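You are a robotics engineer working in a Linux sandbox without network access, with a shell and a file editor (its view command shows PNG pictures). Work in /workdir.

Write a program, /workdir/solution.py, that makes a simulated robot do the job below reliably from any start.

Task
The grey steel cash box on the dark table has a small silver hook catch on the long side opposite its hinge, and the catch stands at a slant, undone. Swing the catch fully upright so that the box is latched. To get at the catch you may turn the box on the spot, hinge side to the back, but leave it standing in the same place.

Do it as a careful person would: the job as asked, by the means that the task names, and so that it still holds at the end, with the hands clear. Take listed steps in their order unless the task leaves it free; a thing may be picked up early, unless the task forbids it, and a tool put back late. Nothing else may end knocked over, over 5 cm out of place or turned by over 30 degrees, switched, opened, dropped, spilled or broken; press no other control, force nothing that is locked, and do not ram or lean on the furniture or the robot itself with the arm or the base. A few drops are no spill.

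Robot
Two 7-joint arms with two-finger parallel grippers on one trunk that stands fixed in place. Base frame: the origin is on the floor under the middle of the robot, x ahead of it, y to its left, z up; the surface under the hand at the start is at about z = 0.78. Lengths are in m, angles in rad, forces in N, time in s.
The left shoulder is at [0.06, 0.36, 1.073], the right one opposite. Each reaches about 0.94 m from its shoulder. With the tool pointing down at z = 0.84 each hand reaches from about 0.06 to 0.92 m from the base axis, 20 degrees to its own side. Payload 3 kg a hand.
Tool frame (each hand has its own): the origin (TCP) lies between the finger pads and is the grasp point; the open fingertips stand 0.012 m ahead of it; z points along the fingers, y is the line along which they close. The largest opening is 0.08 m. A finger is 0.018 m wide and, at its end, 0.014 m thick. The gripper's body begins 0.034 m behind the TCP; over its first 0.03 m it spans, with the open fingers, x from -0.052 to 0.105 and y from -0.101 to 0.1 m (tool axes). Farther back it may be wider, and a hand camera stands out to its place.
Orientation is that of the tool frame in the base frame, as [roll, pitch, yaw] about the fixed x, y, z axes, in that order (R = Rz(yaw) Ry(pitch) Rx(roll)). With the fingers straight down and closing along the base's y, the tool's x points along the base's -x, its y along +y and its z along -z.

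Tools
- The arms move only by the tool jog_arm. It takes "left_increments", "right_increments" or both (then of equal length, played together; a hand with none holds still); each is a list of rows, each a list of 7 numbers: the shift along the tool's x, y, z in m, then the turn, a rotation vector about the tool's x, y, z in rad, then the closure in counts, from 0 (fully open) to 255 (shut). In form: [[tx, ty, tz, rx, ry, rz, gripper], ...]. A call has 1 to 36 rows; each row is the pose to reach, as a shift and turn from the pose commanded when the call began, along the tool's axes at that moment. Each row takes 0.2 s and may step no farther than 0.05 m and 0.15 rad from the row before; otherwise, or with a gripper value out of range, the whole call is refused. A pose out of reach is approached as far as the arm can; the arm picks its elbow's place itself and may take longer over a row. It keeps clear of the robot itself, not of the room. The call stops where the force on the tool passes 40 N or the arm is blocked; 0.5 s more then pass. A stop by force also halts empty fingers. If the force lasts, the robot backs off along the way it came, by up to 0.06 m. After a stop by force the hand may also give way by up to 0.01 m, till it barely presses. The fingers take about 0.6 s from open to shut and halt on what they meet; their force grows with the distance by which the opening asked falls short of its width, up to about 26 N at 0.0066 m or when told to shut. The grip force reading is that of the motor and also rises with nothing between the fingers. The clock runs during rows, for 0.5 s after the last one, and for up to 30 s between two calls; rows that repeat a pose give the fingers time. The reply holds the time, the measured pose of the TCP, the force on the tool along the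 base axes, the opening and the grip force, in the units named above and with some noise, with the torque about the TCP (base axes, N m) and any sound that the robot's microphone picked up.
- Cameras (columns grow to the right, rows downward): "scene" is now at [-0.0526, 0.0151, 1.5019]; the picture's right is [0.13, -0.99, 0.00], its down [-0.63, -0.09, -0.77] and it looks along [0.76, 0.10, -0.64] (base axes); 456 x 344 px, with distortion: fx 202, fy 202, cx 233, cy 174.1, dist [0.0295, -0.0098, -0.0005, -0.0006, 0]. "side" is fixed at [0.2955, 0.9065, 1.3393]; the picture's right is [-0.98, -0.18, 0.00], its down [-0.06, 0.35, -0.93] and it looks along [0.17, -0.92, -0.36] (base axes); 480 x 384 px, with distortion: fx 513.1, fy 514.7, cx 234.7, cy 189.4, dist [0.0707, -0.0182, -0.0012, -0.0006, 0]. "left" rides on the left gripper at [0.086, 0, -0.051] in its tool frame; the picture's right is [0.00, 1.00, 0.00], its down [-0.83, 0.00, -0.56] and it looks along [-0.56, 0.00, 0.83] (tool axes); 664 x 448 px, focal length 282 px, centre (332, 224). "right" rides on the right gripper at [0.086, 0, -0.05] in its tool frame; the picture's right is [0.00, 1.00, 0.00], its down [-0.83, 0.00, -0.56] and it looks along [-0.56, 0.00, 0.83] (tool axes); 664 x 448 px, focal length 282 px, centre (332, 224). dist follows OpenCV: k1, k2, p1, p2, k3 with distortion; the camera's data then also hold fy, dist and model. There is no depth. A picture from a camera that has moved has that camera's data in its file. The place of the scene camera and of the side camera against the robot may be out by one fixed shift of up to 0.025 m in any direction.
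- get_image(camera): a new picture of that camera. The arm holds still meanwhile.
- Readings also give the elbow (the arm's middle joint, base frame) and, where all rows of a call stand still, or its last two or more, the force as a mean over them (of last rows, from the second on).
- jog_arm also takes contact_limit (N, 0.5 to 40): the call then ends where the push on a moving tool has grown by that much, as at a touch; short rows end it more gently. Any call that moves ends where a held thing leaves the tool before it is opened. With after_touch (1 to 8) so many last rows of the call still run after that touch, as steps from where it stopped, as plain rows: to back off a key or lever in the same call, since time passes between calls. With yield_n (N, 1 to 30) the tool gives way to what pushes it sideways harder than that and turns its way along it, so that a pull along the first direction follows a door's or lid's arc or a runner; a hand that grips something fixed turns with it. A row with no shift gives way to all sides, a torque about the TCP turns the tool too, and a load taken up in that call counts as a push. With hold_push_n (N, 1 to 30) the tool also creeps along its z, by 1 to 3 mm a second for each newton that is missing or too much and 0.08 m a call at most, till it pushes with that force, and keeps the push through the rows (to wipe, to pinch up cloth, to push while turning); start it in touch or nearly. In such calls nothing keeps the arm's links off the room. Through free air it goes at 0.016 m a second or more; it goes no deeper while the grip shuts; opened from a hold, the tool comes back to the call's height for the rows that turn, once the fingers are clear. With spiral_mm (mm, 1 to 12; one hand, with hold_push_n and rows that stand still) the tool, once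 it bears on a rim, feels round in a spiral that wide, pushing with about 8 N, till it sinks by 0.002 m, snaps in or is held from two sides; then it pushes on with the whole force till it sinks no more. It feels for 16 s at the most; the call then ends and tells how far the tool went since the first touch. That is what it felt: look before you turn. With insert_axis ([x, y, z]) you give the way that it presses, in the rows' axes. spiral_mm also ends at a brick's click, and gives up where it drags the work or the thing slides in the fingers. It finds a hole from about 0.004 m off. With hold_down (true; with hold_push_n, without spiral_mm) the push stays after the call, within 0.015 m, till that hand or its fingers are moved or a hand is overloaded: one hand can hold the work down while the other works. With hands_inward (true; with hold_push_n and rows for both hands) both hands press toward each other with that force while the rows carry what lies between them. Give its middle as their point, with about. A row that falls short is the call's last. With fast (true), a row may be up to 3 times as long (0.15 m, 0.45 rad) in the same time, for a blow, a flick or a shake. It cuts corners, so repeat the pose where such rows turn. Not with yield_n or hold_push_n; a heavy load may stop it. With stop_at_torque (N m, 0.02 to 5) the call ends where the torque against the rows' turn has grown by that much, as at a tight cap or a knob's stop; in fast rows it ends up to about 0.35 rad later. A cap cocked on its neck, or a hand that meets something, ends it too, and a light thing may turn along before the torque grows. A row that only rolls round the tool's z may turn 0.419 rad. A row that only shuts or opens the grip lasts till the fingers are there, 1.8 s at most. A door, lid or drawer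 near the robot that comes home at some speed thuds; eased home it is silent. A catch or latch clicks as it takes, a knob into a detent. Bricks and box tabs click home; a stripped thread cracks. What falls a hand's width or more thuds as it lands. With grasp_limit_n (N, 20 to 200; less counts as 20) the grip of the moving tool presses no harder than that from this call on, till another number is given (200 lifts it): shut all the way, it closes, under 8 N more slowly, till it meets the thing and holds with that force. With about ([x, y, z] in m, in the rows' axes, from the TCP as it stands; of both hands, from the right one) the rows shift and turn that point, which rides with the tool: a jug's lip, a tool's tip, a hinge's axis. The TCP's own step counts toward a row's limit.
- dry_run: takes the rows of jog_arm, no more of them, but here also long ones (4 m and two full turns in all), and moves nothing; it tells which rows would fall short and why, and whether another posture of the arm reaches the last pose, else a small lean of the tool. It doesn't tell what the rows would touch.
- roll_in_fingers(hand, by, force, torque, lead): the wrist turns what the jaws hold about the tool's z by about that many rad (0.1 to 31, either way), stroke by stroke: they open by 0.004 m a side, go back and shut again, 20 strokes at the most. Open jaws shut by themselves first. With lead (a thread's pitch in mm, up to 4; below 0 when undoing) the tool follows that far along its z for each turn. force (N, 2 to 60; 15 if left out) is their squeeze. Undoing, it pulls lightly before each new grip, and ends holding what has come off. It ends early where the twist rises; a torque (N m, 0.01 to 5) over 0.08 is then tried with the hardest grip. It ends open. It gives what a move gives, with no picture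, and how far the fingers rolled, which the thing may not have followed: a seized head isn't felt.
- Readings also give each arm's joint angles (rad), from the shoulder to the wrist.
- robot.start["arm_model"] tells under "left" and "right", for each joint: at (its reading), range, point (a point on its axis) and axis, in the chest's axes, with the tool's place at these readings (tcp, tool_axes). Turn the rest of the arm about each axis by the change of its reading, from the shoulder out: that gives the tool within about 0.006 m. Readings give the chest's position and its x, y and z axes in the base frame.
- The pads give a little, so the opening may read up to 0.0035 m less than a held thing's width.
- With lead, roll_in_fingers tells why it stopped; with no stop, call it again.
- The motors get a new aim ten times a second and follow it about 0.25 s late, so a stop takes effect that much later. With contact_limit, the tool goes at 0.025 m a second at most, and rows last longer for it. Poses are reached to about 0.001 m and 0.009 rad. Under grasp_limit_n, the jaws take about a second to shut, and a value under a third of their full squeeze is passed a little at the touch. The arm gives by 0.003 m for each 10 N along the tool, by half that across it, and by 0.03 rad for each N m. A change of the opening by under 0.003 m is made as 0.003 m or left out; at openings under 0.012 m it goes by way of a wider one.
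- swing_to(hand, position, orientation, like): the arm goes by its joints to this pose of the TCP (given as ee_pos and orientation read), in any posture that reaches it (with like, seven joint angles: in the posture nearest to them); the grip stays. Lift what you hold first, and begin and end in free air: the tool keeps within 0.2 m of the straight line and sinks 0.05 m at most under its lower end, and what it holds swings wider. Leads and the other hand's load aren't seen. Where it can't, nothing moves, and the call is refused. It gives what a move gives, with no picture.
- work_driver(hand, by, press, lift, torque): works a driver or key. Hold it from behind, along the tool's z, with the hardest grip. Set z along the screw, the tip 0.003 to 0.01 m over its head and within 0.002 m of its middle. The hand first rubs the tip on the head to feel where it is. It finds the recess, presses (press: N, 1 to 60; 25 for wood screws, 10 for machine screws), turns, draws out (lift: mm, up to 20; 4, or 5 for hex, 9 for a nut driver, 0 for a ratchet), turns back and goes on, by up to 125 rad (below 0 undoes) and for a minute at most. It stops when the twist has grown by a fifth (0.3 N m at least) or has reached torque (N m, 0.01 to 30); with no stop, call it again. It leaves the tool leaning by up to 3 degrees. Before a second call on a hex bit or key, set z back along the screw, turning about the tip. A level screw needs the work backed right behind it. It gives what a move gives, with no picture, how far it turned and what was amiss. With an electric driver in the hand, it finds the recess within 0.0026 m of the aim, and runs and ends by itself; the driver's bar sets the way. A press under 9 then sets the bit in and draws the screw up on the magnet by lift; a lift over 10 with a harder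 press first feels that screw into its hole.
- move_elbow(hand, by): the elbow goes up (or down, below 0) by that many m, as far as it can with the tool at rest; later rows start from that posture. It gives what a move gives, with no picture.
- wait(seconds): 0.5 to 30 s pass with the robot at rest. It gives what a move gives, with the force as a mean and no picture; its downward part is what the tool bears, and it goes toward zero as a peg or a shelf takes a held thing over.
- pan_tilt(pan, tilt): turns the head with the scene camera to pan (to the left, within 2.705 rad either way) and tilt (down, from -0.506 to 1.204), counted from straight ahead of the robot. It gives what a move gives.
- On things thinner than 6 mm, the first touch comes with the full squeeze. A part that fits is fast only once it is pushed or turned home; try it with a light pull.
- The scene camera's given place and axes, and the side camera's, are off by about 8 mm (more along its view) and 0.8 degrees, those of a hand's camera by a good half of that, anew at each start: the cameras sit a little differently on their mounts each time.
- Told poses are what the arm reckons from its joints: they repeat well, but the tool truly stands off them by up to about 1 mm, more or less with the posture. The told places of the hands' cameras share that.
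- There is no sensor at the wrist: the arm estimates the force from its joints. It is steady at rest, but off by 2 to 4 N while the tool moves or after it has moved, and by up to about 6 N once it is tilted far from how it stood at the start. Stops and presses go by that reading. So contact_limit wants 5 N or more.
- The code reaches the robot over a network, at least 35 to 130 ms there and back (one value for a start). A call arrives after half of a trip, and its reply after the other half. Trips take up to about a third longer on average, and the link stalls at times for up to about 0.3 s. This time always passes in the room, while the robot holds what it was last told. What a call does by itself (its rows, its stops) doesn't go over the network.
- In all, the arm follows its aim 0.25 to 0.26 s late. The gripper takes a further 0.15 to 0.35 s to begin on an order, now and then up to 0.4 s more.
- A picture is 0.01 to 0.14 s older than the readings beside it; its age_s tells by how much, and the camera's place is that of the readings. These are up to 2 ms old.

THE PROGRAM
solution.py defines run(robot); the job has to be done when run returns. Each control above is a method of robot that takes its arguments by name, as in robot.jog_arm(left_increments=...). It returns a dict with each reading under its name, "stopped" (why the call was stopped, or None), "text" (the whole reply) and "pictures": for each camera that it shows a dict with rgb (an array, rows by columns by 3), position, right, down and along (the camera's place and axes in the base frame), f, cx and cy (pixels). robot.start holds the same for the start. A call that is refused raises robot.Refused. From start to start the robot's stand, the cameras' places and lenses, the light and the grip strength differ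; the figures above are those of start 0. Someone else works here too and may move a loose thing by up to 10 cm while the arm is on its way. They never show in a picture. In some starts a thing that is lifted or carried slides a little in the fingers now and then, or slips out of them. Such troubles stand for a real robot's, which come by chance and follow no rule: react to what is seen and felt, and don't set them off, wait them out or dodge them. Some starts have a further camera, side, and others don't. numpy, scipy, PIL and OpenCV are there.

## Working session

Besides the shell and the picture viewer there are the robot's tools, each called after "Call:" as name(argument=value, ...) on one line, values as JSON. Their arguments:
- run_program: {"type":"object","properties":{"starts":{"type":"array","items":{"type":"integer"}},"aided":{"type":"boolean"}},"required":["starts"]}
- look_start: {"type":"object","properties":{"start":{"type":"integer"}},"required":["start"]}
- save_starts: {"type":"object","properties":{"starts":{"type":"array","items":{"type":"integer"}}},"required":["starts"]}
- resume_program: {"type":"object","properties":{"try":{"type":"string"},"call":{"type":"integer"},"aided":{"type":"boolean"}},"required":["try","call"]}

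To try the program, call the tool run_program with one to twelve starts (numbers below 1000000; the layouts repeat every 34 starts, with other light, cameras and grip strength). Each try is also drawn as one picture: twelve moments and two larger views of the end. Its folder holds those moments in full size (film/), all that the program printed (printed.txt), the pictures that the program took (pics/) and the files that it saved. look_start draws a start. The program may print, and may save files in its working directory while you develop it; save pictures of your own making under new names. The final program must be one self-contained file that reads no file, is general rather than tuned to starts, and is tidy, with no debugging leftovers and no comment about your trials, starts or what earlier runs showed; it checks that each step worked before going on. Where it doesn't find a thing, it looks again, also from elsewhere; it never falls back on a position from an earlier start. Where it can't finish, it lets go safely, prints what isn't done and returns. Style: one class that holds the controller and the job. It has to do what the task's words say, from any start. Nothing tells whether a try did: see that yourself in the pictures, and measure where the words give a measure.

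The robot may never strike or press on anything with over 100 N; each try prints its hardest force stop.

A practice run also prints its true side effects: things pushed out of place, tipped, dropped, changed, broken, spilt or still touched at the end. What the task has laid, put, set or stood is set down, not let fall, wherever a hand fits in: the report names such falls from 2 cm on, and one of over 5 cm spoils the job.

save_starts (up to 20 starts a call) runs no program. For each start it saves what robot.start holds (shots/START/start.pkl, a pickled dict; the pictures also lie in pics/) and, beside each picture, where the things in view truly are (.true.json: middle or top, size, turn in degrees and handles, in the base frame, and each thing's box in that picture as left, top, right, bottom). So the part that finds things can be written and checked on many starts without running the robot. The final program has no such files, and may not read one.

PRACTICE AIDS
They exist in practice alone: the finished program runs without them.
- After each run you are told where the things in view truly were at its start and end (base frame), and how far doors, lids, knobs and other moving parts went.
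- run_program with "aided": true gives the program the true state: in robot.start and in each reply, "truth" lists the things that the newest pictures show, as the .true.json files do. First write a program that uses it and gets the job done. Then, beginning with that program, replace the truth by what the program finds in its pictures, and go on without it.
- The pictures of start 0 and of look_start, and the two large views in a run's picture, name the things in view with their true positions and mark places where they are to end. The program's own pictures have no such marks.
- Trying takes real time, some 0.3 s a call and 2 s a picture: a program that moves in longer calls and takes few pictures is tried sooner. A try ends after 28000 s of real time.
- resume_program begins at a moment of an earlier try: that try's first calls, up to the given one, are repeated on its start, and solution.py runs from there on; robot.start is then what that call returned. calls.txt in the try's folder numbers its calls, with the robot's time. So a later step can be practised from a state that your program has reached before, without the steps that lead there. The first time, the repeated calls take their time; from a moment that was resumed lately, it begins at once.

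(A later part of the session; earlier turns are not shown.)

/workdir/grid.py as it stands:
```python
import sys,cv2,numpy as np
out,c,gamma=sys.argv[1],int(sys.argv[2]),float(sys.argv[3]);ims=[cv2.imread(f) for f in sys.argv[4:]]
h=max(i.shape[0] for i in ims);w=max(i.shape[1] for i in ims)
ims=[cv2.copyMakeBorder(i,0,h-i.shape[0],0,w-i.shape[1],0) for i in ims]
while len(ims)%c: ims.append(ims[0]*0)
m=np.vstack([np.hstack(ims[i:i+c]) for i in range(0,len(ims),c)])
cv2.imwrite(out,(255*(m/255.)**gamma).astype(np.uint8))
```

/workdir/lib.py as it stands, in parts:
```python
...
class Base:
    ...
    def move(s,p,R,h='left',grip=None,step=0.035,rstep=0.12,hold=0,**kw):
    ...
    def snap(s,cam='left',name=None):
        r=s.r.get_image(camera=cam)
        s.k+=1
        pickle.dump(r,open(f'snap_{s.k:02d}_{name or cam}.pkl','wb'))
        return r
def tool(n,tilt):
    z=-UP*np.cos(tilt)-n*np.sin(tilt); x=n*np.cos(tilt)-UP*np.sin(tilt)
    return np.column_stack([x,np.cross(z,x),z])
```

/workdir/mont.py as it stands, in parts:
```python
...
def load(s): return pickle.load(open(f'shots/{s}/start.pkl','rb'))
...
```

View /workdir/v/g.png

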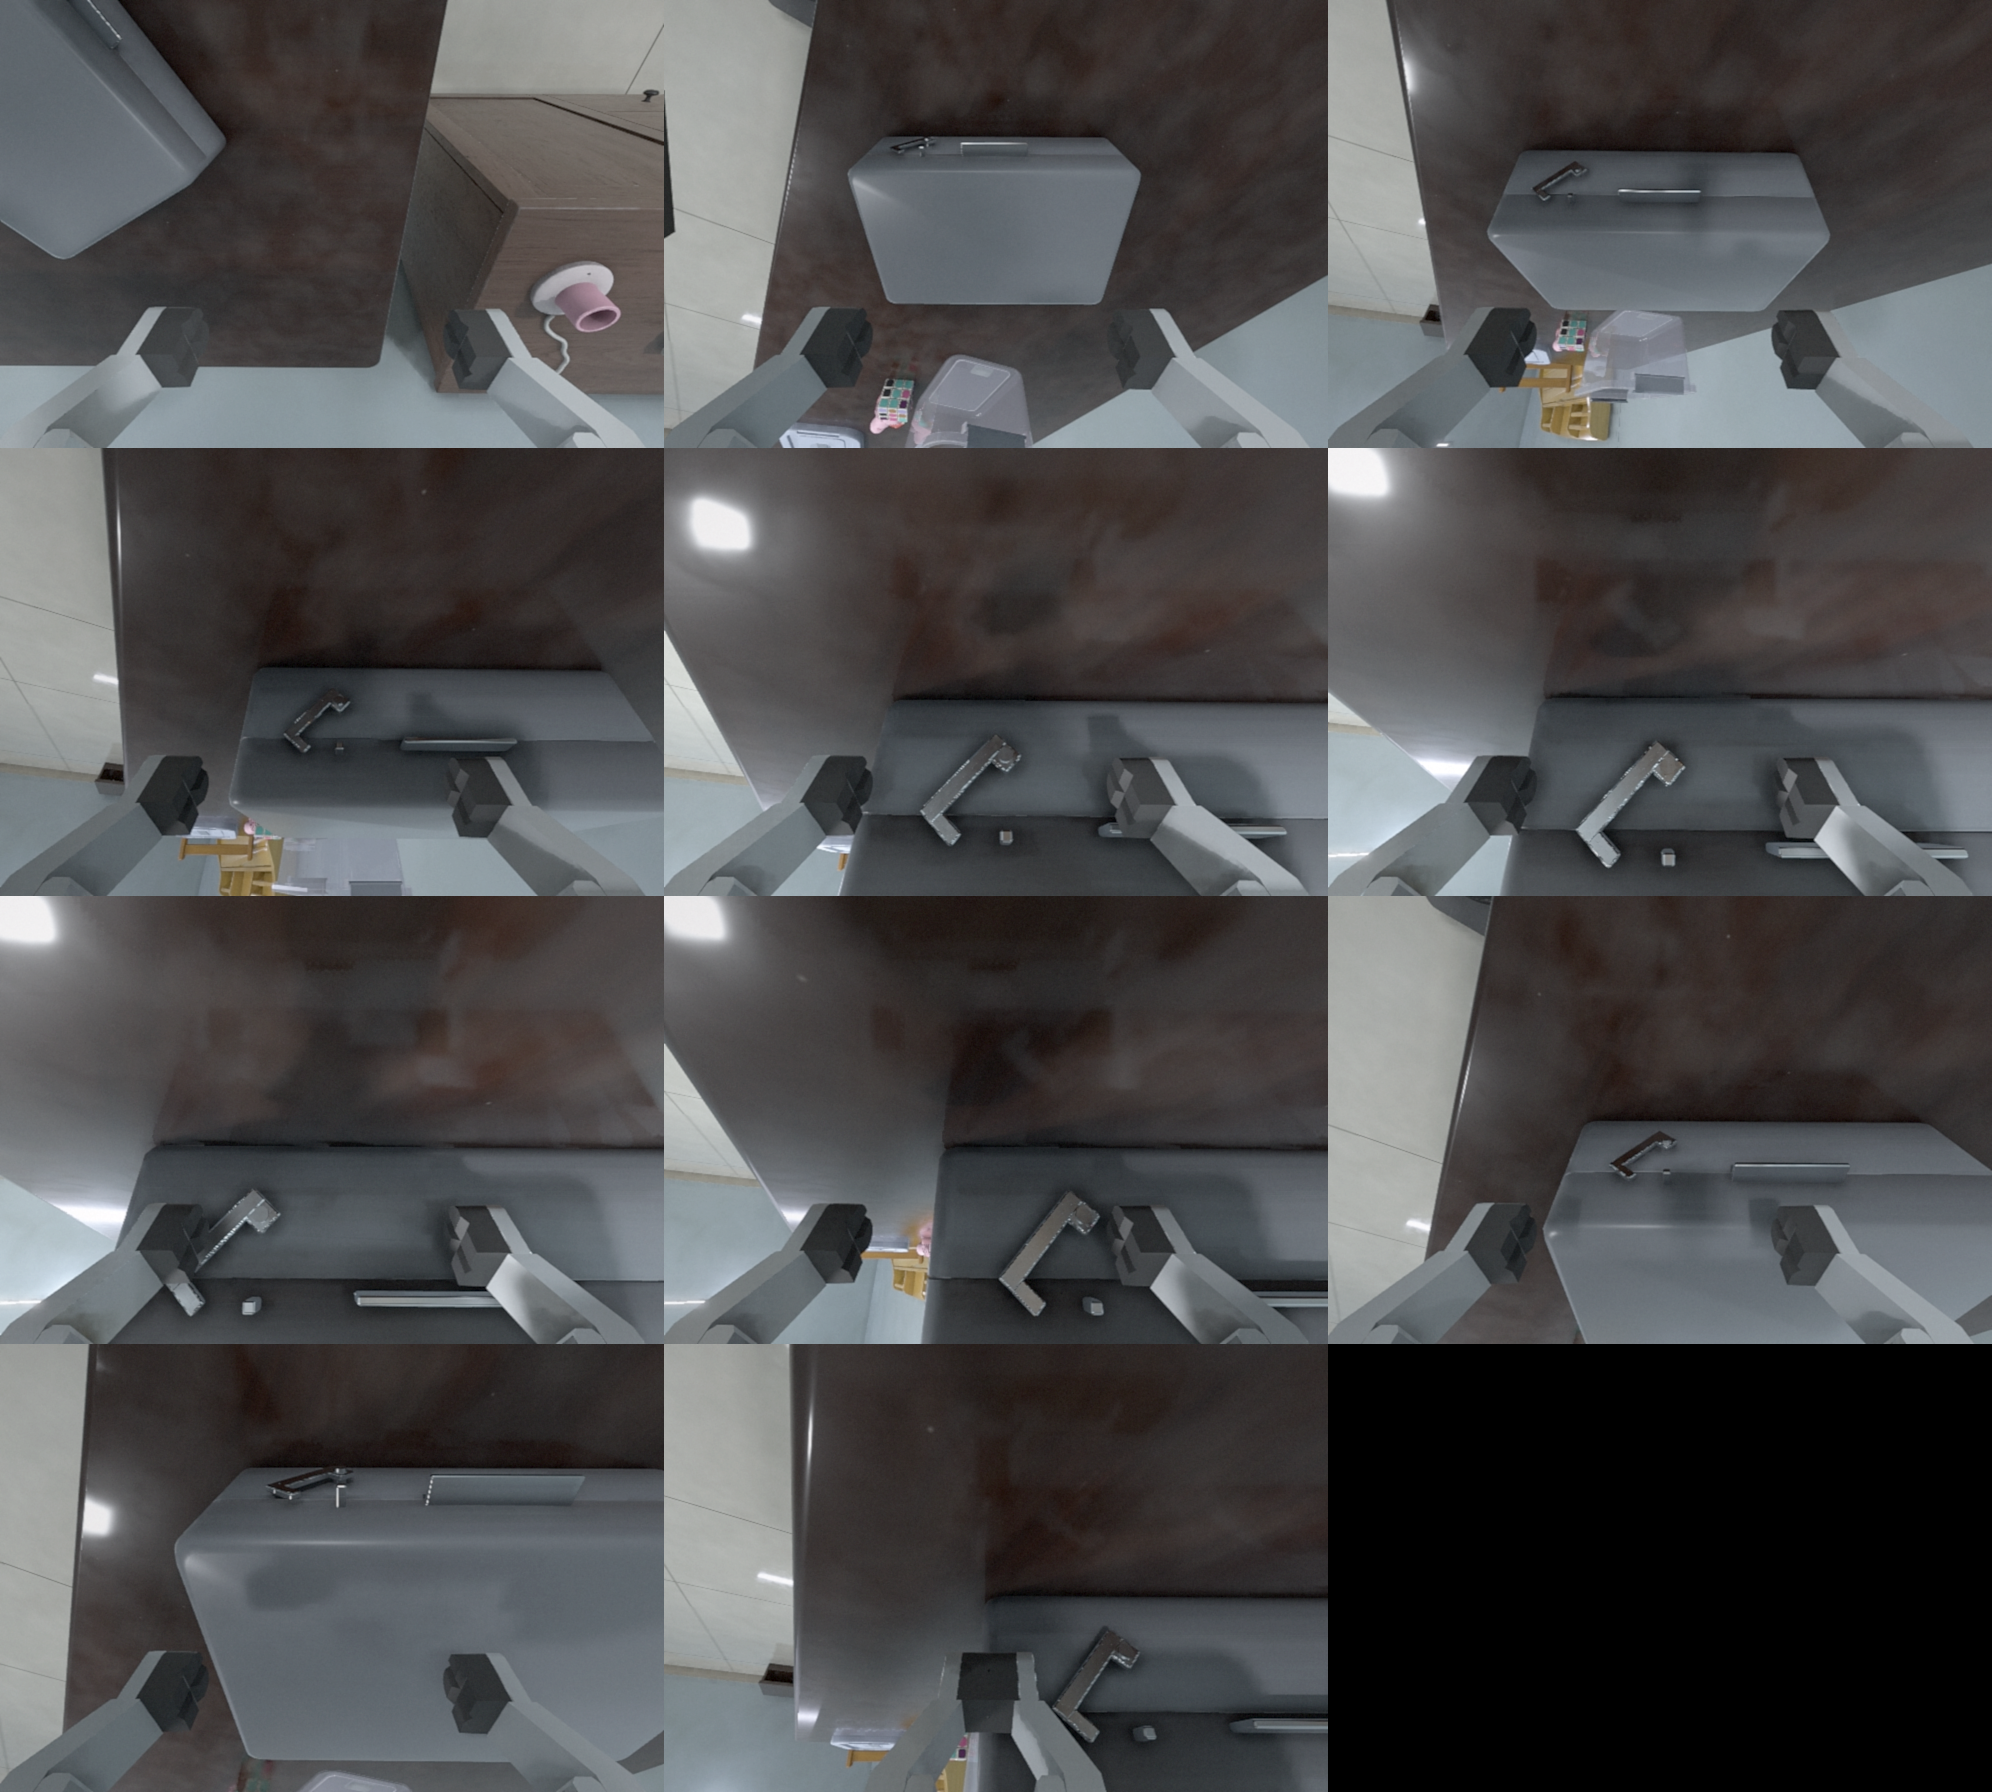

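```bash
cd /workdir; cat > geo.py <<'E'
import numpy as np,cv2,pickle,glob
UP=np.array([0,0,1.])
def project(pic,P):
    d=np.asarray(P)-pic['position']
    z=d@pic['along'];x=d@pic['right']/z;y=d@pic['down']/z
    if 'dist' in pic:
        k1,k2,p1,p2,k3=pic['dist'];r2=x*x+y*y;g=1+r2*(k1+r2*(k2+r2*k3))
        x,y=x*g+2*p1*x*y+p2*(r2+2*x*x),y*g+p1*(r2+2*y*y)+2*p2*x*y
    return np.stack([pic['cx']+pic['f']*x,pic['cy']+pic.get('fy',pic['f'])*y],-1)
def rect(pic,o,a,b,ar,br,res):
    A,B=np.meshgrid(np.arange(*ar,res*np.sign(ar[1]-ar[0])),np.arange(*br,res*np.sign(br[1]-br[0])))
    px=project(pic,o+A[...,None]*a+B[...,None]*b).astype(np.float32)-0.5
    return cv2.remap(pic['rgb'],px[...,0],px[...,1],cv2.INTER_CUBIC)
def snaps(d):
    out=[]
    for f in sorted(glob.glob(d+'/snap_*.pkl')):
        r=pickle.load(open(f,'rb'))
        out+= [(f,k,p) for k,p in r['pictures'].items()]
    return out
def gam(m,g=0.6): return (255*(m/255.)**g).astype(np.uint8)
def sheet(ims,c,name,g=0.7):
    h=max(i.shape[0] for i in ims);w=max(i.shape[1] for i in ims)
    ims=[cv2.copyMakeBorder(i,0,h-i.shape[0],0,w-i.shape[1],0) for i in ims]
    while len(ims)%c: ims.append(ims[0]*0)
    m=np.vstack([np.hstack(ims[i:i+c]) for i in range(0,len(ims),c)])
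    cv2.imwrite(name,gam(m,g)[...,::-1])
E
cat > t1.py <<'E'
from geo import *
c=np.array([.6,-.1,.78]);y=np.radians(-150);u=np.array([np.cos(y),np.sin(y),0]);n=np.cross(u,UP)
ims=[]
for f,k,p in snaps('runs/003_start0'):
    if k!='left':continue
    im=rect(p,c+n*0.0895,u,UP,(0.02,0.135),(0.095,-0.005),0.00018)
    for a in np.arange(0.02,0.135,0.01): cv2.line(im,(int((a-0.02)/0.00018),0),(int((a-0.02)/0.00018),12),(255,255,0))
    for z in np.arange(0.0,0.095,0.01): cv2.line(im,(0,int((0.095-z)/0.00018)),(12,int((0.095-z)/0.00018)),(255,255,0))
    cv2.drawMarker(im,(int((0.065-0.02)/0.00018),int((0.095-0.032)/0.00018)),(255,0,0))
    ims.append(im)
sheet(ims[1:],3,'v/g.png')
E
python3 t1.py
```

```text
(no output)
```

View /workdir/v/g.png

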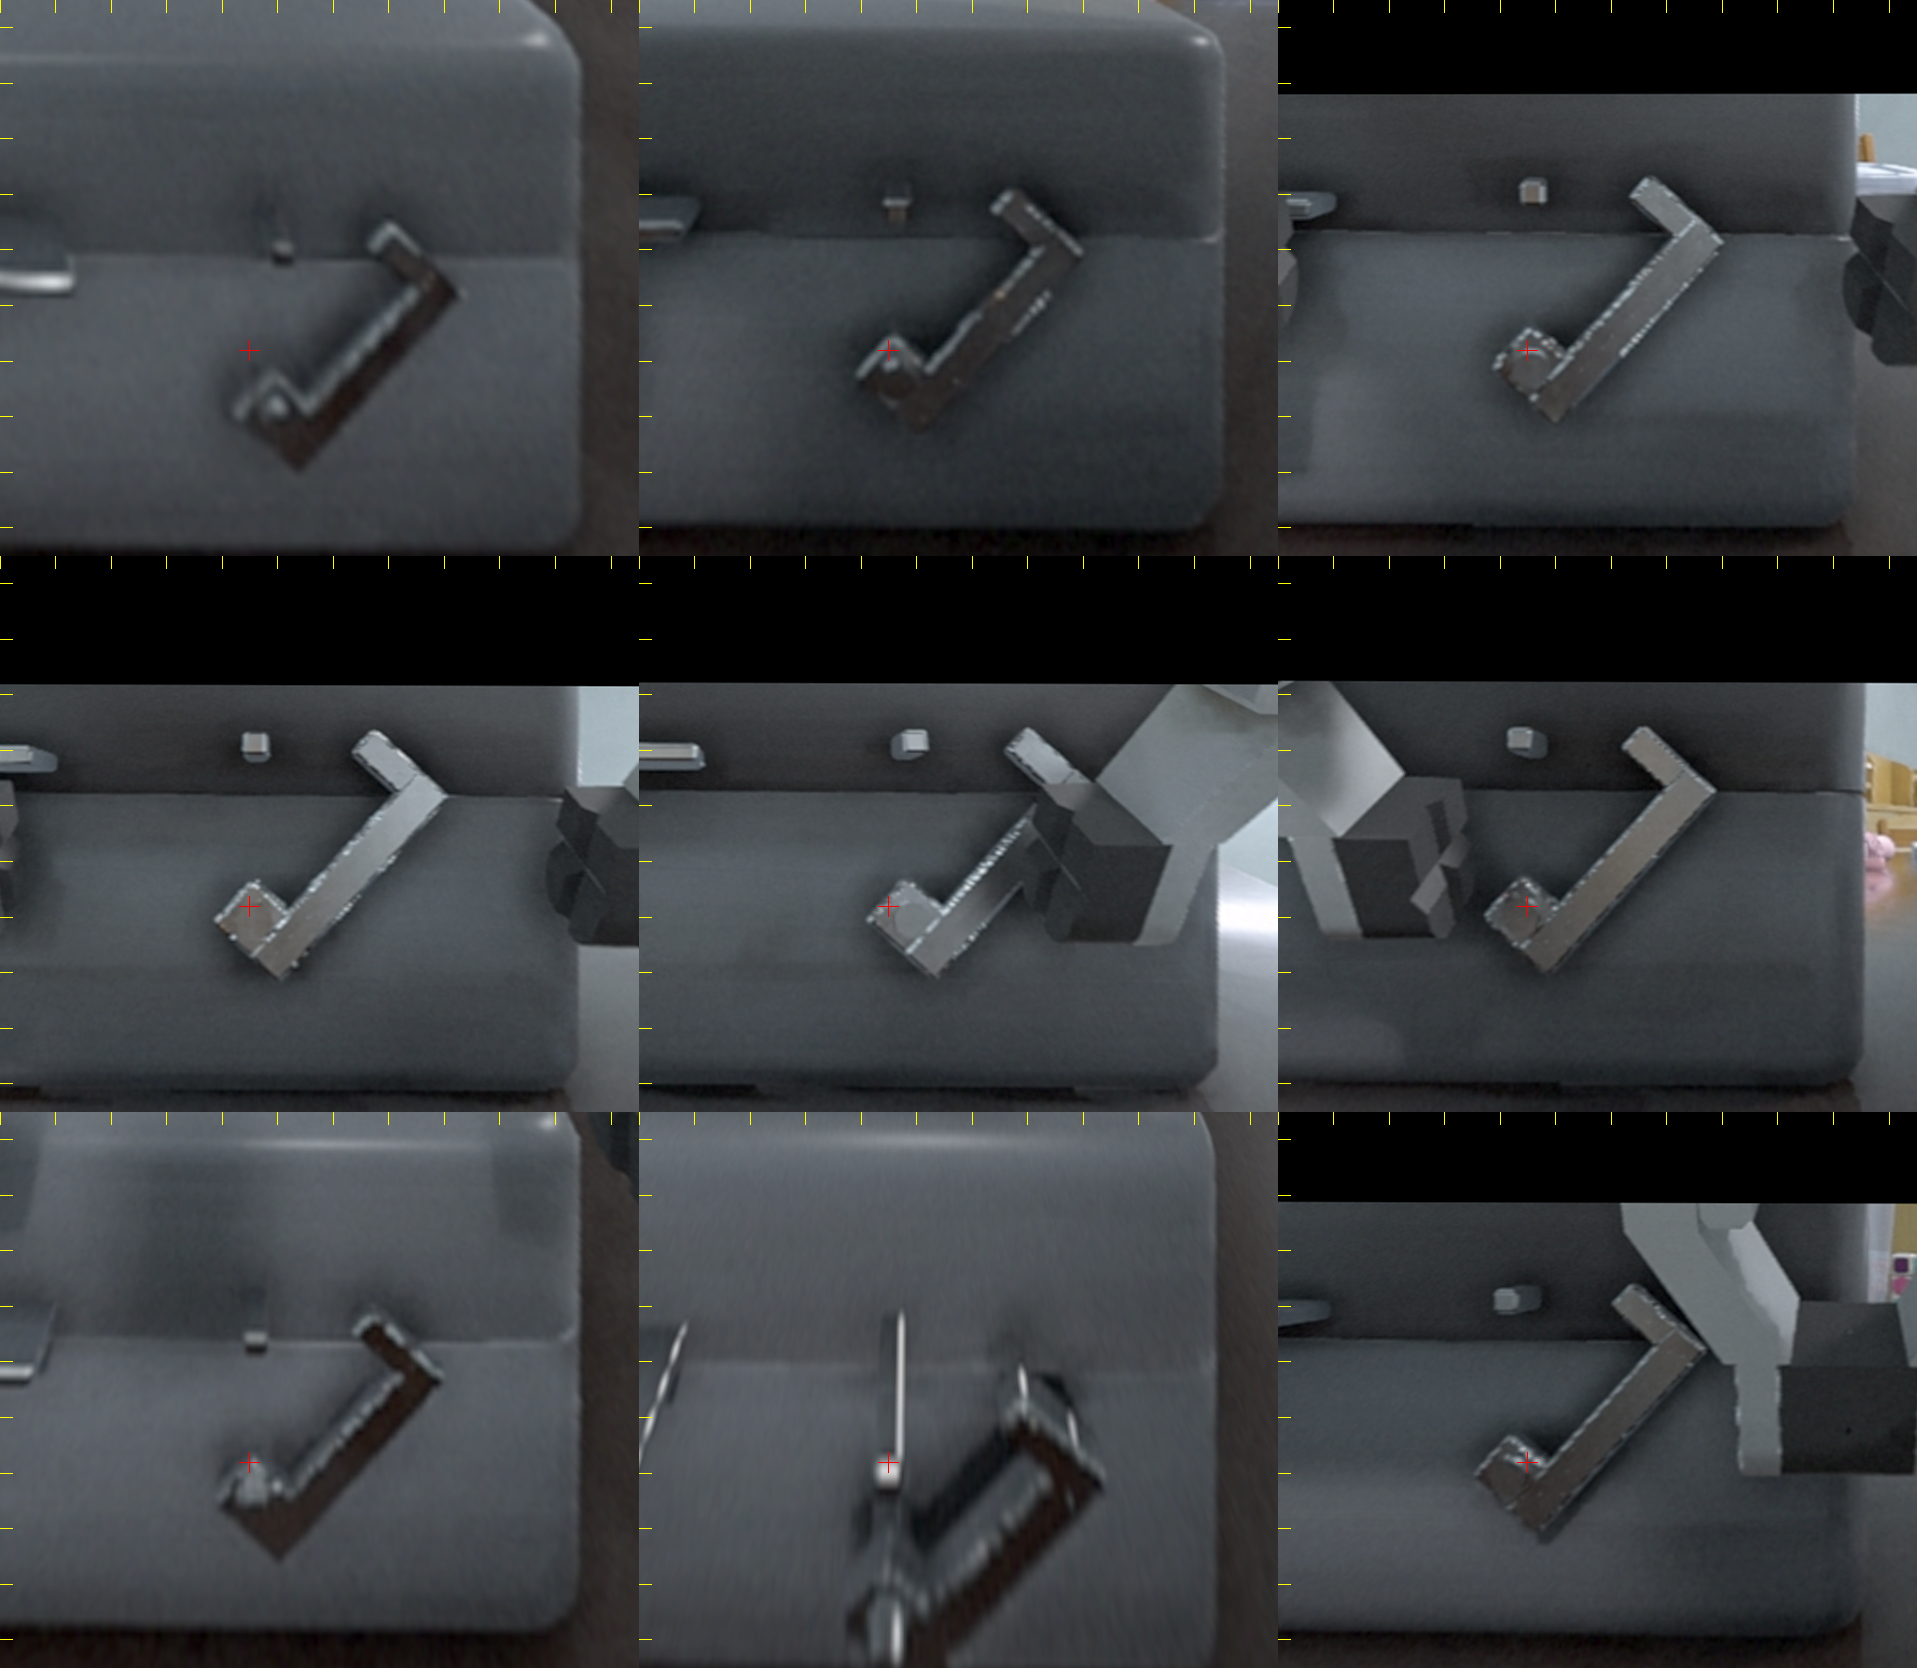

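View /workdir/runs/003_start0/film.png

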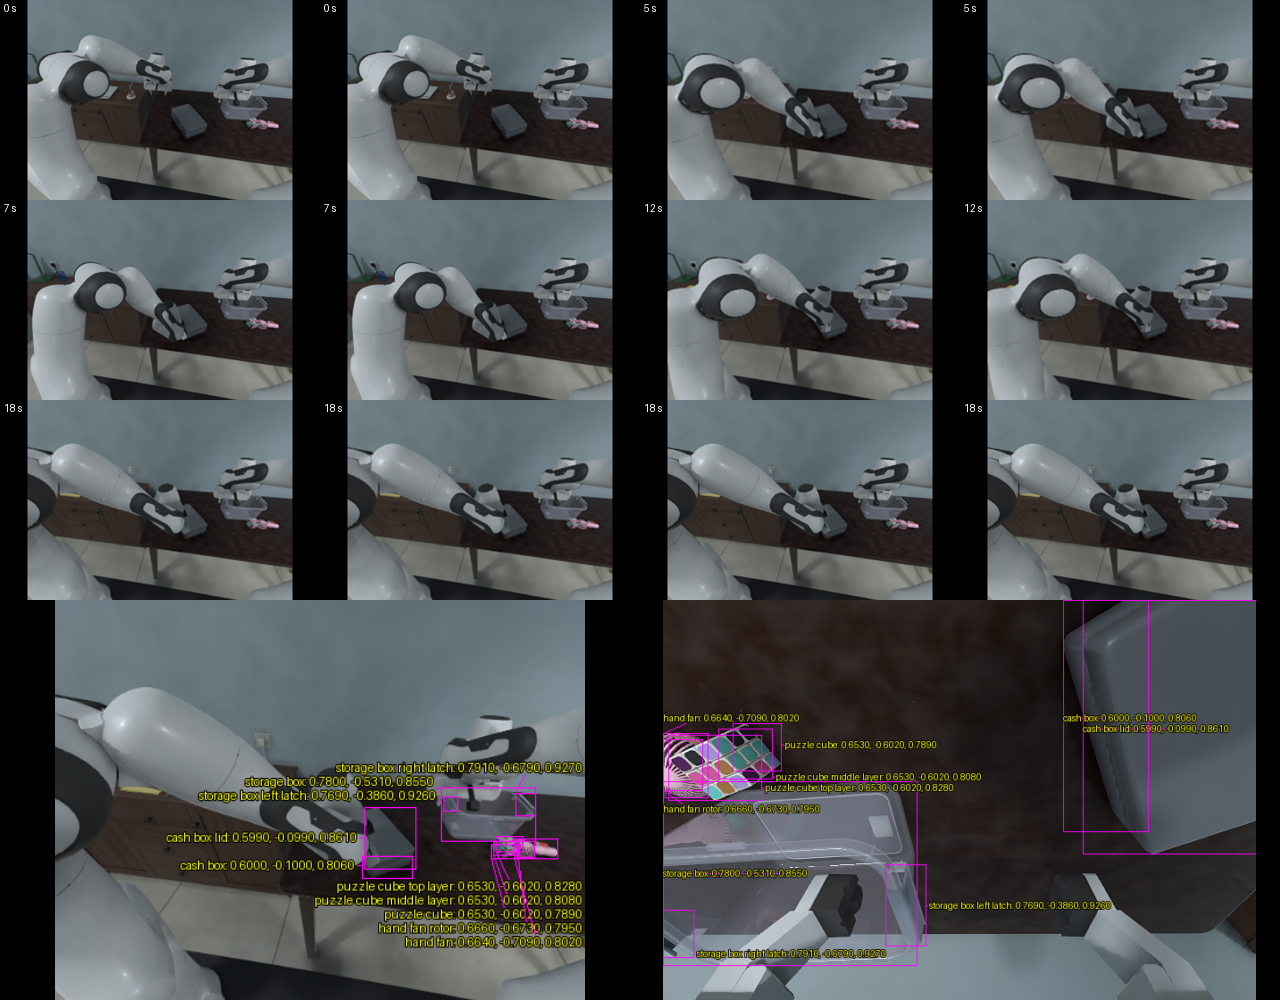

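```bash
cd /workdir; cat lib.py > solution.py; cat >> solution.py <<'E'
def run(robot):
    b=Base(robot)
    def truth(r):
        T={t['name']:t for t in r['truth']}
        print('   truth',T.get('cash box',{}).get('centre'),T.get('cash box',{}).get('yaw'),T.get('cash box catch',{}).get('now'),T.get('cash box catch',{}).get('pivot'),T.get('cash box lid',{}).get('now'), [l for l in r['text'].split('\n') if 'ound' in l or 'click' in l or 'mean' in l and 'left' in l], [k for k in r if k not in robot.start])
        return T
    def frame(r):
        T=truth(r)
        c=np.array(T['cash box']['centre']);c[2]=0.78;y=np.radians(T['cash box']['yaw'])
        u=np.array([np.cos(y),np.sin(y),0]);n=np.cross(u,UP)
        return (lambda a,bb,z:c+a*u+bb*n+z*UP),u,n
    P,u,n=frame(robot.start)
    b.move(P(0.0,0.10,0.26),tool(n,0));P,u,n=frame(b.snap())
    b.move(P(0.0,0.18,0.18),tool(n,0.35));P,u,n=frame(b.snap())
    b.move(P(0.07,0.15,0.10),tool(n,0.35));P,u,n=frame(b.snap())
    b.move(P(0.07,0.12,0.06),tool(n,0.35));P,u,n=frame(b.snap())
    t=0.35;R=tool(n,t);tip=R@np.array([-0.009,0,0.012])
    def at(th,gap):
        th=np.radians(th)
        a=0.065+0.0105*np.cos(th)+0.038*np.sin(th);z=0.032-0.0105*np.sin(th)+0.038*np.cos(th)
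        return P(a+0.014,0.085+gap,z-0.004)-tip
    b.move(at(42,0.02)+u*0.007,R,grip=255,hold=4);truth(b.snap())
    b.move(at(42,0.002)+u*0.007,R,step=0.005,hold=2);truth(b.snap())
    for th in (42,35,25,15,8,4,0,-2,-4,-7):
        truth(b.move(at(th,0.002),R,step=0.003,hold=2));truth(b.snap())
    b.move(at(-7,0.002)+u*0.006,R,step=0.003)
    b.move(P(0.09,0.12,0.065),R);
    b.move(P(0.07,0.12,0.06),R,grip=0,hold=4);truth(b.snap())
    b.move(P(0.07,0.15,0.2),R)
E
```

```text
(no output)
```

Call:
run_program(starts=[1], aided=true)

```text
start 1: the program ran to its end; ended at 30 s after 37 calls; force stops 0; side effects: none; picture: runs/004_start1/film.png
truly, at the start (base frame, m): cash box catch middle [0.438, -0.012, 0.821], turned to 42.0 degrees (shut 0.0, open 80.0); storage box left latch middle [0.719, -0.336, 0.926], turned to -0.0 degrees (shut 0.0, open 120.0); storage box middle [0.73, -0.481, 0.855], turned -86.0 degrees; cash box lid middle [0.55, -0.049, 0.861], turned to -0.0 degrees (shut 0.0, open 105.0); puzzle cube top layer middle [0.603, -0.552, 0.828], turned to 0.0 degrees (shut 0.0, open 360.0); puzzle cube middle layer middle [0.603, -0.552, 0.808], turned to 0.0 degrees (shut 0.0, open 360.0); cash box middle [0.55, -0.05, 0.806], turned -150.0 degrees; puzzle cube middle [0.603, -0.552, 0.789], turned -69.0 degrees; storage box right latch middle [0.741, -0.629, 0.927], turned to 11.0 degrees (shut 0.0, open 120.0); hand fan rotor middle [0.616, -0.623, 0.795], turned to 0.0 degrees (shut 0.0, open 360.0); hand fan middle [0.614, -0.659, 0.802], turned -93.0 degrees
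truly, at the end (base frame, m): cash box catch middle [0.449, -0.004, 0.827], turned to 0.0 degrees (shut 0.0, open 80.0); storage box left latch middle [0.719, -0.336, 0.926], turned to -0.0 degrees (shut 0.0, open 120.0); cash box lid middle [0.553, -0.048, 0.861], turned to -0.0 degrees (shut 0.0, open 105.0); cash box middle [0.553, -0.049, 0.806], turned -151.0 degrees; storage box middle [0.73, -0.481, 0.855], turned -86.0 degrees; puzzle cube top layer middle [0.603, -0.552, 0.828], turned to 0.0 degrees (shut 0.0, open 360.0); puzzle cube middle layer middle [0.603, -0.552, 0.808], turned to 0.0 degrees (shut 0.0, open 360.0); puzzle cube middle [0.603, -0.552, 0.789], turned -69.0 degrees; storage box right latch middle [0.741, -0.629, 0.927], turned to 11.0 degrees (shut 0.0, open 120.0); hand fan rotor middle [0.616, -0.623, 0.795], turned to 0.0 degrees (shut 0.0, open 360.0); hand fan middle [0.614, -0.659, 0.802], turned -93.0 degrees
truly, parts that move: cash box catch turns from 0 (shut) to 80 (open) degrees: 42 at the start, -0 to 42 on the way, 0 at the end; storage box left latch turns from 0 (shut) to 120 (open) degrees: -0 at the start, -0 to -0 on the way, -0 at the end; cash box lid turns from 0 (shut) to 105 (open) degrees: -0 at the start, -0 to -0 on the way, -0 at the end; puzzle cube top layer turns from 0 (shut) to 360 (open) degrees: 0 at the start, 0 to 0 on the way, 0 at the end; puzzle cube middle layer turns from 0 (shut) to 360 (open) degrees: 0 at the start, 0 to 0 on the way, 0 at the end; storage box right latch turns from 0 (shut) to 120 (open) degrees: 11 at the start, 11 to 11 on the way, 11 at the end; hand fan rotor turns from 0 (shut) to 360 (open) degrees: 0 at the start, 0 to 0 on the way, 0 at the end
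h [0.55, -0.05, 0.806] -150.0 8.8 [0.449, -0.005, 0.812] -0.0 [] ['taken']
move t 19.3 err [-0.0002 -0.0002  0.    ] rot [ 0.001 -0.001  0.002] F [1.9, -2.2, -0.5] stop None []
   truth [0.55, -0.05, 0.806] -150.0 5.4 [0.449, -0.005, 0.812] -0.0 ['left_mean force: [1.89, -1.98, -0.65]'] ['left_mean force', 'right_mean force', "left joints allow a turn about the tool's z of"]
   truth [0.55, -0.05, 0.806] -150.0 5.4 [0.449, -0.005, 0.812] -0.0 [] ['taken']
move t 20.8 err [-0.0002 -0.0001  0.0003] rot [-0.003 -0.001 -0.007] F [2.2, -1.9, -1.1] stop None []
   truth [0.55, -0.05, 0.806] -150.0 1.1 [0.449, -0.005, 0.812] -0.0 ['left_mean force: [2.57, -1.79, -1.12]'] ['left_mean force', 'right_mean force', "left joints allow a turn about the tool's z of"]
   truth [0.55, -0.05, 0.806] -150.0 1.1 [0.449, -0.005, 0.812] -0.0 [] ['taken']
move t 22.1 err [-0.0004 -0.0004  0.0001] rot [-0.001 -0.001  0.002] F [-1.5, -0.8, -1.0] stop None []
   truth [0.55, -0.05, 0.806] -150.0 -0.0 [0.449, -0.005, 0.812] -0.0 ['left_mean force: [-1.52, -0.93, -1.11]'] ['left_mean force', 'right_mean force', "left joints allow a turn about the tool's z of"]
   truth [0.55, -0.05, 0.806] -150.0 -0.0 [0.449, -0.005, 0.812] -0.0 [] ['taken']
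move t 23.3 err [-0.0006 -0.0005  0.0003] rot [-0.001 -0.001  0.001] F [-2.0, -2.2, -0.8] stop None []
   truth [0.551, -0.05, 0.806] -150.0 -0.0 [0.45, -0.004, 0.812] -0.0 ['left_mean force: [-1.89, -2.19, -0.52]'] ['left_mean force', 'right_mean force', "left joints allow a turn about the tool's z of"]
   truth [0.551, -0.05, 0.806] -150.0 -0.0 [0.45, -0.004, 0.812] -0.0 [] ['taken']
move t 24.6 err [0.0005 0.0004 0.0002] rot [-0.     0.001  0.001] F [-3.8, -2.5, -0.3] stop None []
   truth [0.553, -0.049, 0.806] -151.0 -0.0 [0.453, -0.002, 0.812] -0.0 ['left_mean force: [-3.8, -2.53, -0.22]'] ['left_mean force', 'right_mean force', "left joints allow a turn about the tool's z of"]
   truth [0.553, -0.049, 0.806] -151.0 -0.0 [0.453, -0.002, 0.812] -0.0 [] ['taken']
move t 25.8 err [ 0.0009  0.0006 -0.0007] rot [ 0.001 -0.001  0.002] F [-0.3, -1.2, -1.6] stop None []
move t 26.6 err [0.0005 0.0002 0.0008] rot [-0.     0.001  0.002] F [0.5, -1.1, -1.3] stop None []
move t 28.2 err [-0.0002  0.0002 -0.0006] rot [ 0.     0.001 -0.   ] F [0.1, -1.2, 0.0] stop None []
   truth [0.553, -0.049, 0.806] -151.0 0.0 [0.453, -0.002, 0.812] -0.0 [] ['taken']
move t 29.8 err [-0.0005  0.0004 -0.0013] rot [ 0.001 -0.001 -0.   ] F [2.9, -0.9, 1.8] stop None []
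```

```bash
cd /workdir; grep -v taken runs/004_start1/printed.txt | cut -c1-140; python3 grid.py v/g.png 3 0.7 $(ls runs/004_start1/pics/*left.png | sed -n '2,3p;5,7p;9p;11p;14p;$p')
```

```text
   truth [0.55, -0.05, 0.806] -150.0 42.0 [0.449, -0.005, 0.812] -0.0 [] []
move t 2.5 err [-0.0005 -0.0001  0.    ] rot [ 0.002 -0.007 -0.001] F [0.3, -0.6, 1.0] stop None []
move t 4.0 err [ 0.0005 -0.0003 -0.0001] rot [-0.     0.008 -0.002] F [1.0, -1.4, -0.6] stop None []
move t 5.5 err [ 0.0001  0.0004 -0.0007] rot [ 0.002 -0.006  0.002] F [-0.3, -0.1, -0.8] stop None []
move t 6.5 err [-0.001  -0.0008  0.0002] rot [-0.002  0.004 -0.   ] F [1.3, 0.2, -1.2] stop None []
move t 8.3 err [0.0007 0.0002 0.0004] rot [0.001 0.001 0.003] F [1.7, -0.8, -1.5] stop None []
move t 10.2 err [-0.0001 -0.      0.0003] rot [0.001 0.001 0.003] F [1.5, 0.1, -1.9] stop None []
move t 11.9 err [ 0.0003 -0.0005 -0.0008] rot [-0.003  0.001 -0.007] F [1.2, -1.0, -1.8] stop None []
   truth [0.55, -0.05, 0.806] -150.0 42.0 [0.449, -0.005, 0.812] -0.0 ['left_mean force: [1.22, -0.97, -1.74]'] ['left_mean force', 'right_m
move t 13.3 err [-0.0001 -0.0002  0.0004] rot [ 0.    -0.001  0.002] F [1.8, -0.2, -1.5] stop None []
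   truth [0.55, -0.05, 0.806] -150.0 37.2 [0.449, -0.005, 0.812] -0.0 ['left_mean force: [1.53, -0.25, -1.69]'] ['left_mean force', 'right_m
move t 15.0 err [-0.0001  0.0006  0.0003] rot [ 0.     0.001 -0.   ] F [-0.6, -1.2, -0.7] stop None []
   truth [0.55, -0.05, 0.806] -150.0 27.3 [0.449, -0.005, 0.812] -0.0 ['left_mean force: [-0.69, -1.05, -0.93]'] ['left_mean force', 'right_
move t 16.6 err [ 0.0002 -0.0001 -0.0007] rot [ 0.001 -0.001  0.002] F [1.0, 0.4, -1.3] stop None []
   truth [0.55, -0.05, 0.806] -150.0 15.6 [0.449, -0.005, 0.812] -0.0 ['left_mean force: [0.79, 0.42, -1.1]'] ['left_mean force', 'right_mea
move t 18.1 err [-0.0002  0.0006  0.    ] rot [ 0.001 -0.001  0.002] F [1.4, -0.7, -1.4] stop None []
   truth [0.55, -0.05, 0.806] -150.0 8.8 [0.449, -0.005, 0.812] -0.0 ['left_mean force: [1.26, -0.62, -1.29]'] ['left_mean force', 'right_me
move t 19.3 err [-0.0002 -0.0002  0.    ] rot [ 0.001 -0.001  0.002] F [1.9, -2.2, -0.5] stop None []
   truth [0.55, -0.05, 0.806] -150.0 5.4 [0.449, -0.005, 0.812] -0.0 ['left_mean force: [1.89, -1.98, -0.65]'] ['left_mean force', 'right_me
move t 20.8 err [-0.0002 -0.0001  0.0003] rot [-0.003 -0.001 -0.007] F [2.2, -1.9, -1.1] stop None []
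   truth [0.55, -0.05, 0.806] -150.0 1.1 [0.449, -0.005, 0.812] -0.0 ['left_mean force: [2.57, -1.79, -1.12]'] ['left_mean force', 'right_me
move t 22.1 err [-0.0004 -0.0004  0.0001] rot [-0.001 -0.001  0.002] F [-1.5, -0.8, -1.0] stop None []
   truth [0.55, -0.05, 0.806] -150.0 -0.0 [0.449, -0.005, 0.812] -0.0 ['left_mean force: [-1.52, -0.93, -1.11]'] ['left_mean force', 'right_
move t 23.3 err [-0.0006 -0.0005  0.0003] rot [-0.001 -0.001  0.001] F [-2.0, -2.2, -0.8] stop None []
   truth [0.551, -0.05, 0.806] -150.0 -0.0 [0.45, -0.004, 0.812] -0.0 ['left_mean force: [-1.89, -2.19, -0.52]'] ['left_mean force', 'right_
move t 24.6 err [0.0005 0.0004 0.0002] rot [-0.     0.001  0.001] F [-3.8, -2.5, -0.3] stop None []
   truth [0.553, -0.049, 0.806] -151.0 -0.0 [0.453, -0.002, 0.812] -0.0 ['left_mean force: [-3.8, -2.53, -0.22]'] ['left_mean force', 'right
move t 25.8 err [ 0.0009  0.0006 -0.0007] rot [ 0.001 -0.001  0.002] F [-0.3, -1.2, -1.6] stop None []
move t 26.6 err [0.0005 0.0002 0.0008] rot [-0.     0.001  0.002] F [0.5, -1.1, -1.3] stop None []
move t 28.2 err [-0.0002  0.0002 -0.0006] rot [ 0.     0.001 -0.   ] F [0.1, -1.2, 0.0] stop None []
move t 29.8 err [-0.0005  0.0004 -0.0013] rot [ 0.001 -0.001 -0.   ] F [2.9, -0.9, 1.8] stop None []
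```

View /workdir/v/g.png

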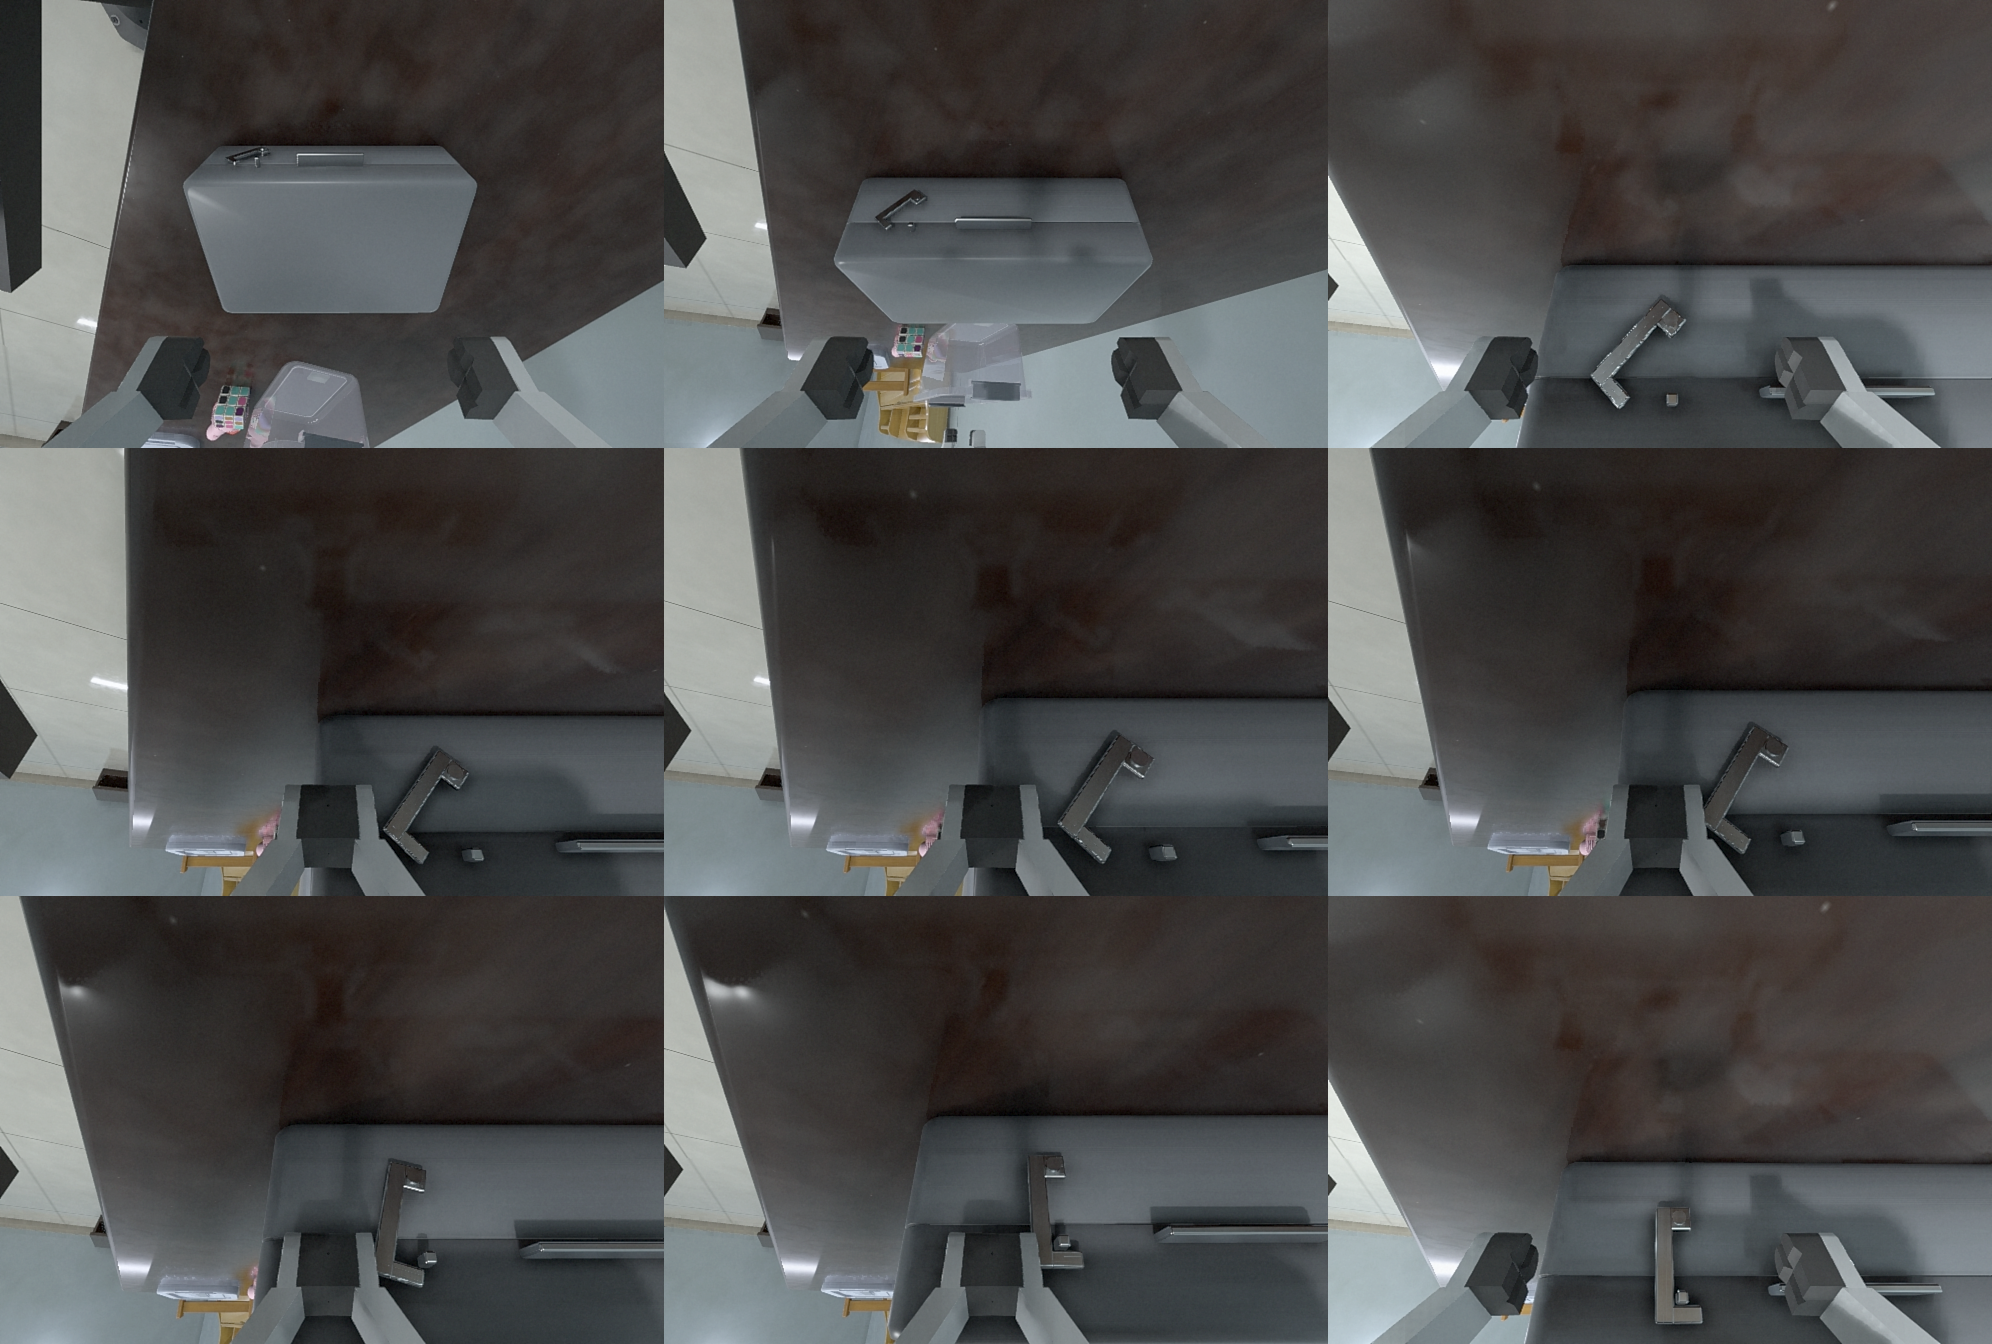

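```bash
cd /workdir; cat lib.py > solution.py; cat >> solution.py <<'E'
def run(robot):
    b=Base(robot)
    def snap(name):
        r=robot.get_image(camera='left'); b.k+=1
        r=dict(r); r['state']={k:v for k,v in b.last.items() if k not in('pictures','text','truth')}
        pickle.dump(r,open(f'snap_{b.k:02d}_{name}.pkl','wb'))
        return r
    def frame(r):
        T={t['name']:t for t in r['truth']}
        print('   truth',T.get('cash box',{}).get('centre'),T.get('cash box',{}).get('yaw'),T.get('cash box catch',{}).get('now'),T.get('cash box catch',{}).get('pivot'),T.get('cash box lid',{}).get('now'))
        c=np.array(T['cash box']['centre']);c[2]=0.78;y=np.radians(T['cash box']['yaw'])
        u=np.array([np.cos(y),np.sin(y),0]);n=np.cross(u,UP)
        return (lambda a,bb,z:c+a*u+bb*n+z*UP),u,n
    P,u,n=frame(robot.start)
    b.move(P(0.0,0.10,0.27),tool(n,0),hold=1);P,u,n=frame(snap('top'))
    b.move(P(0.03,0.17,0.15),tool(n,0.35),hold=1);P,u,n=frame(snap('mid'))
    b.move(P(0.09,0.135,0.075),tool(n,0.35),hold=1);P,u,n=frame(snap('near'))
    b.move(P(0.07,0.12,0.065),tool(n,0.35),hold=1);P,u,n=frame(snap('close'))
    t=0.35;R=tool(n,t);tip=R@np.array([-0.009,0,0.012])
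    def at(th,gap):
        th=np.radians(th)
        a=0.065+0.0105*np.cos(th)+0.038*np.sin(th);z=0.032-0.0105*np.sin(th)+0.038*np.cos(th)
        return P(a+0.014,0.085+gap,z-0.004)-tip
    b.move(at(42,0.02)+u*0.007,R,grip=255,hold=4);P,u,n=frame(snap('pre'))
    b.move(at(42,0.002)+u*0.007,R,step=0.005,hold=1);frame(snap('in'))
    rng=np.random.default_rng(int(robot.start['left_ee_pos'][0]*1e4))
    for th in (rng.uniform(12,30),rng.uniform(1,8),-4):
        b.move(at(th,0.002),R,step=0.003,hold=1);frame(snap('push'))
    b.move(at(-4,0.002)+u*0.006,R,step=0.003)
    b.move(at(-4,0.02)+u*0.010,R,hold=1);frame(snap('out'))
    b.move(P(0.07,0.12,0.065),R,grip=0,hold=4);frame(snap('after'))
    b.move(P(0.07,0.15,0.2),R)
E
```

```text
(no output)
```

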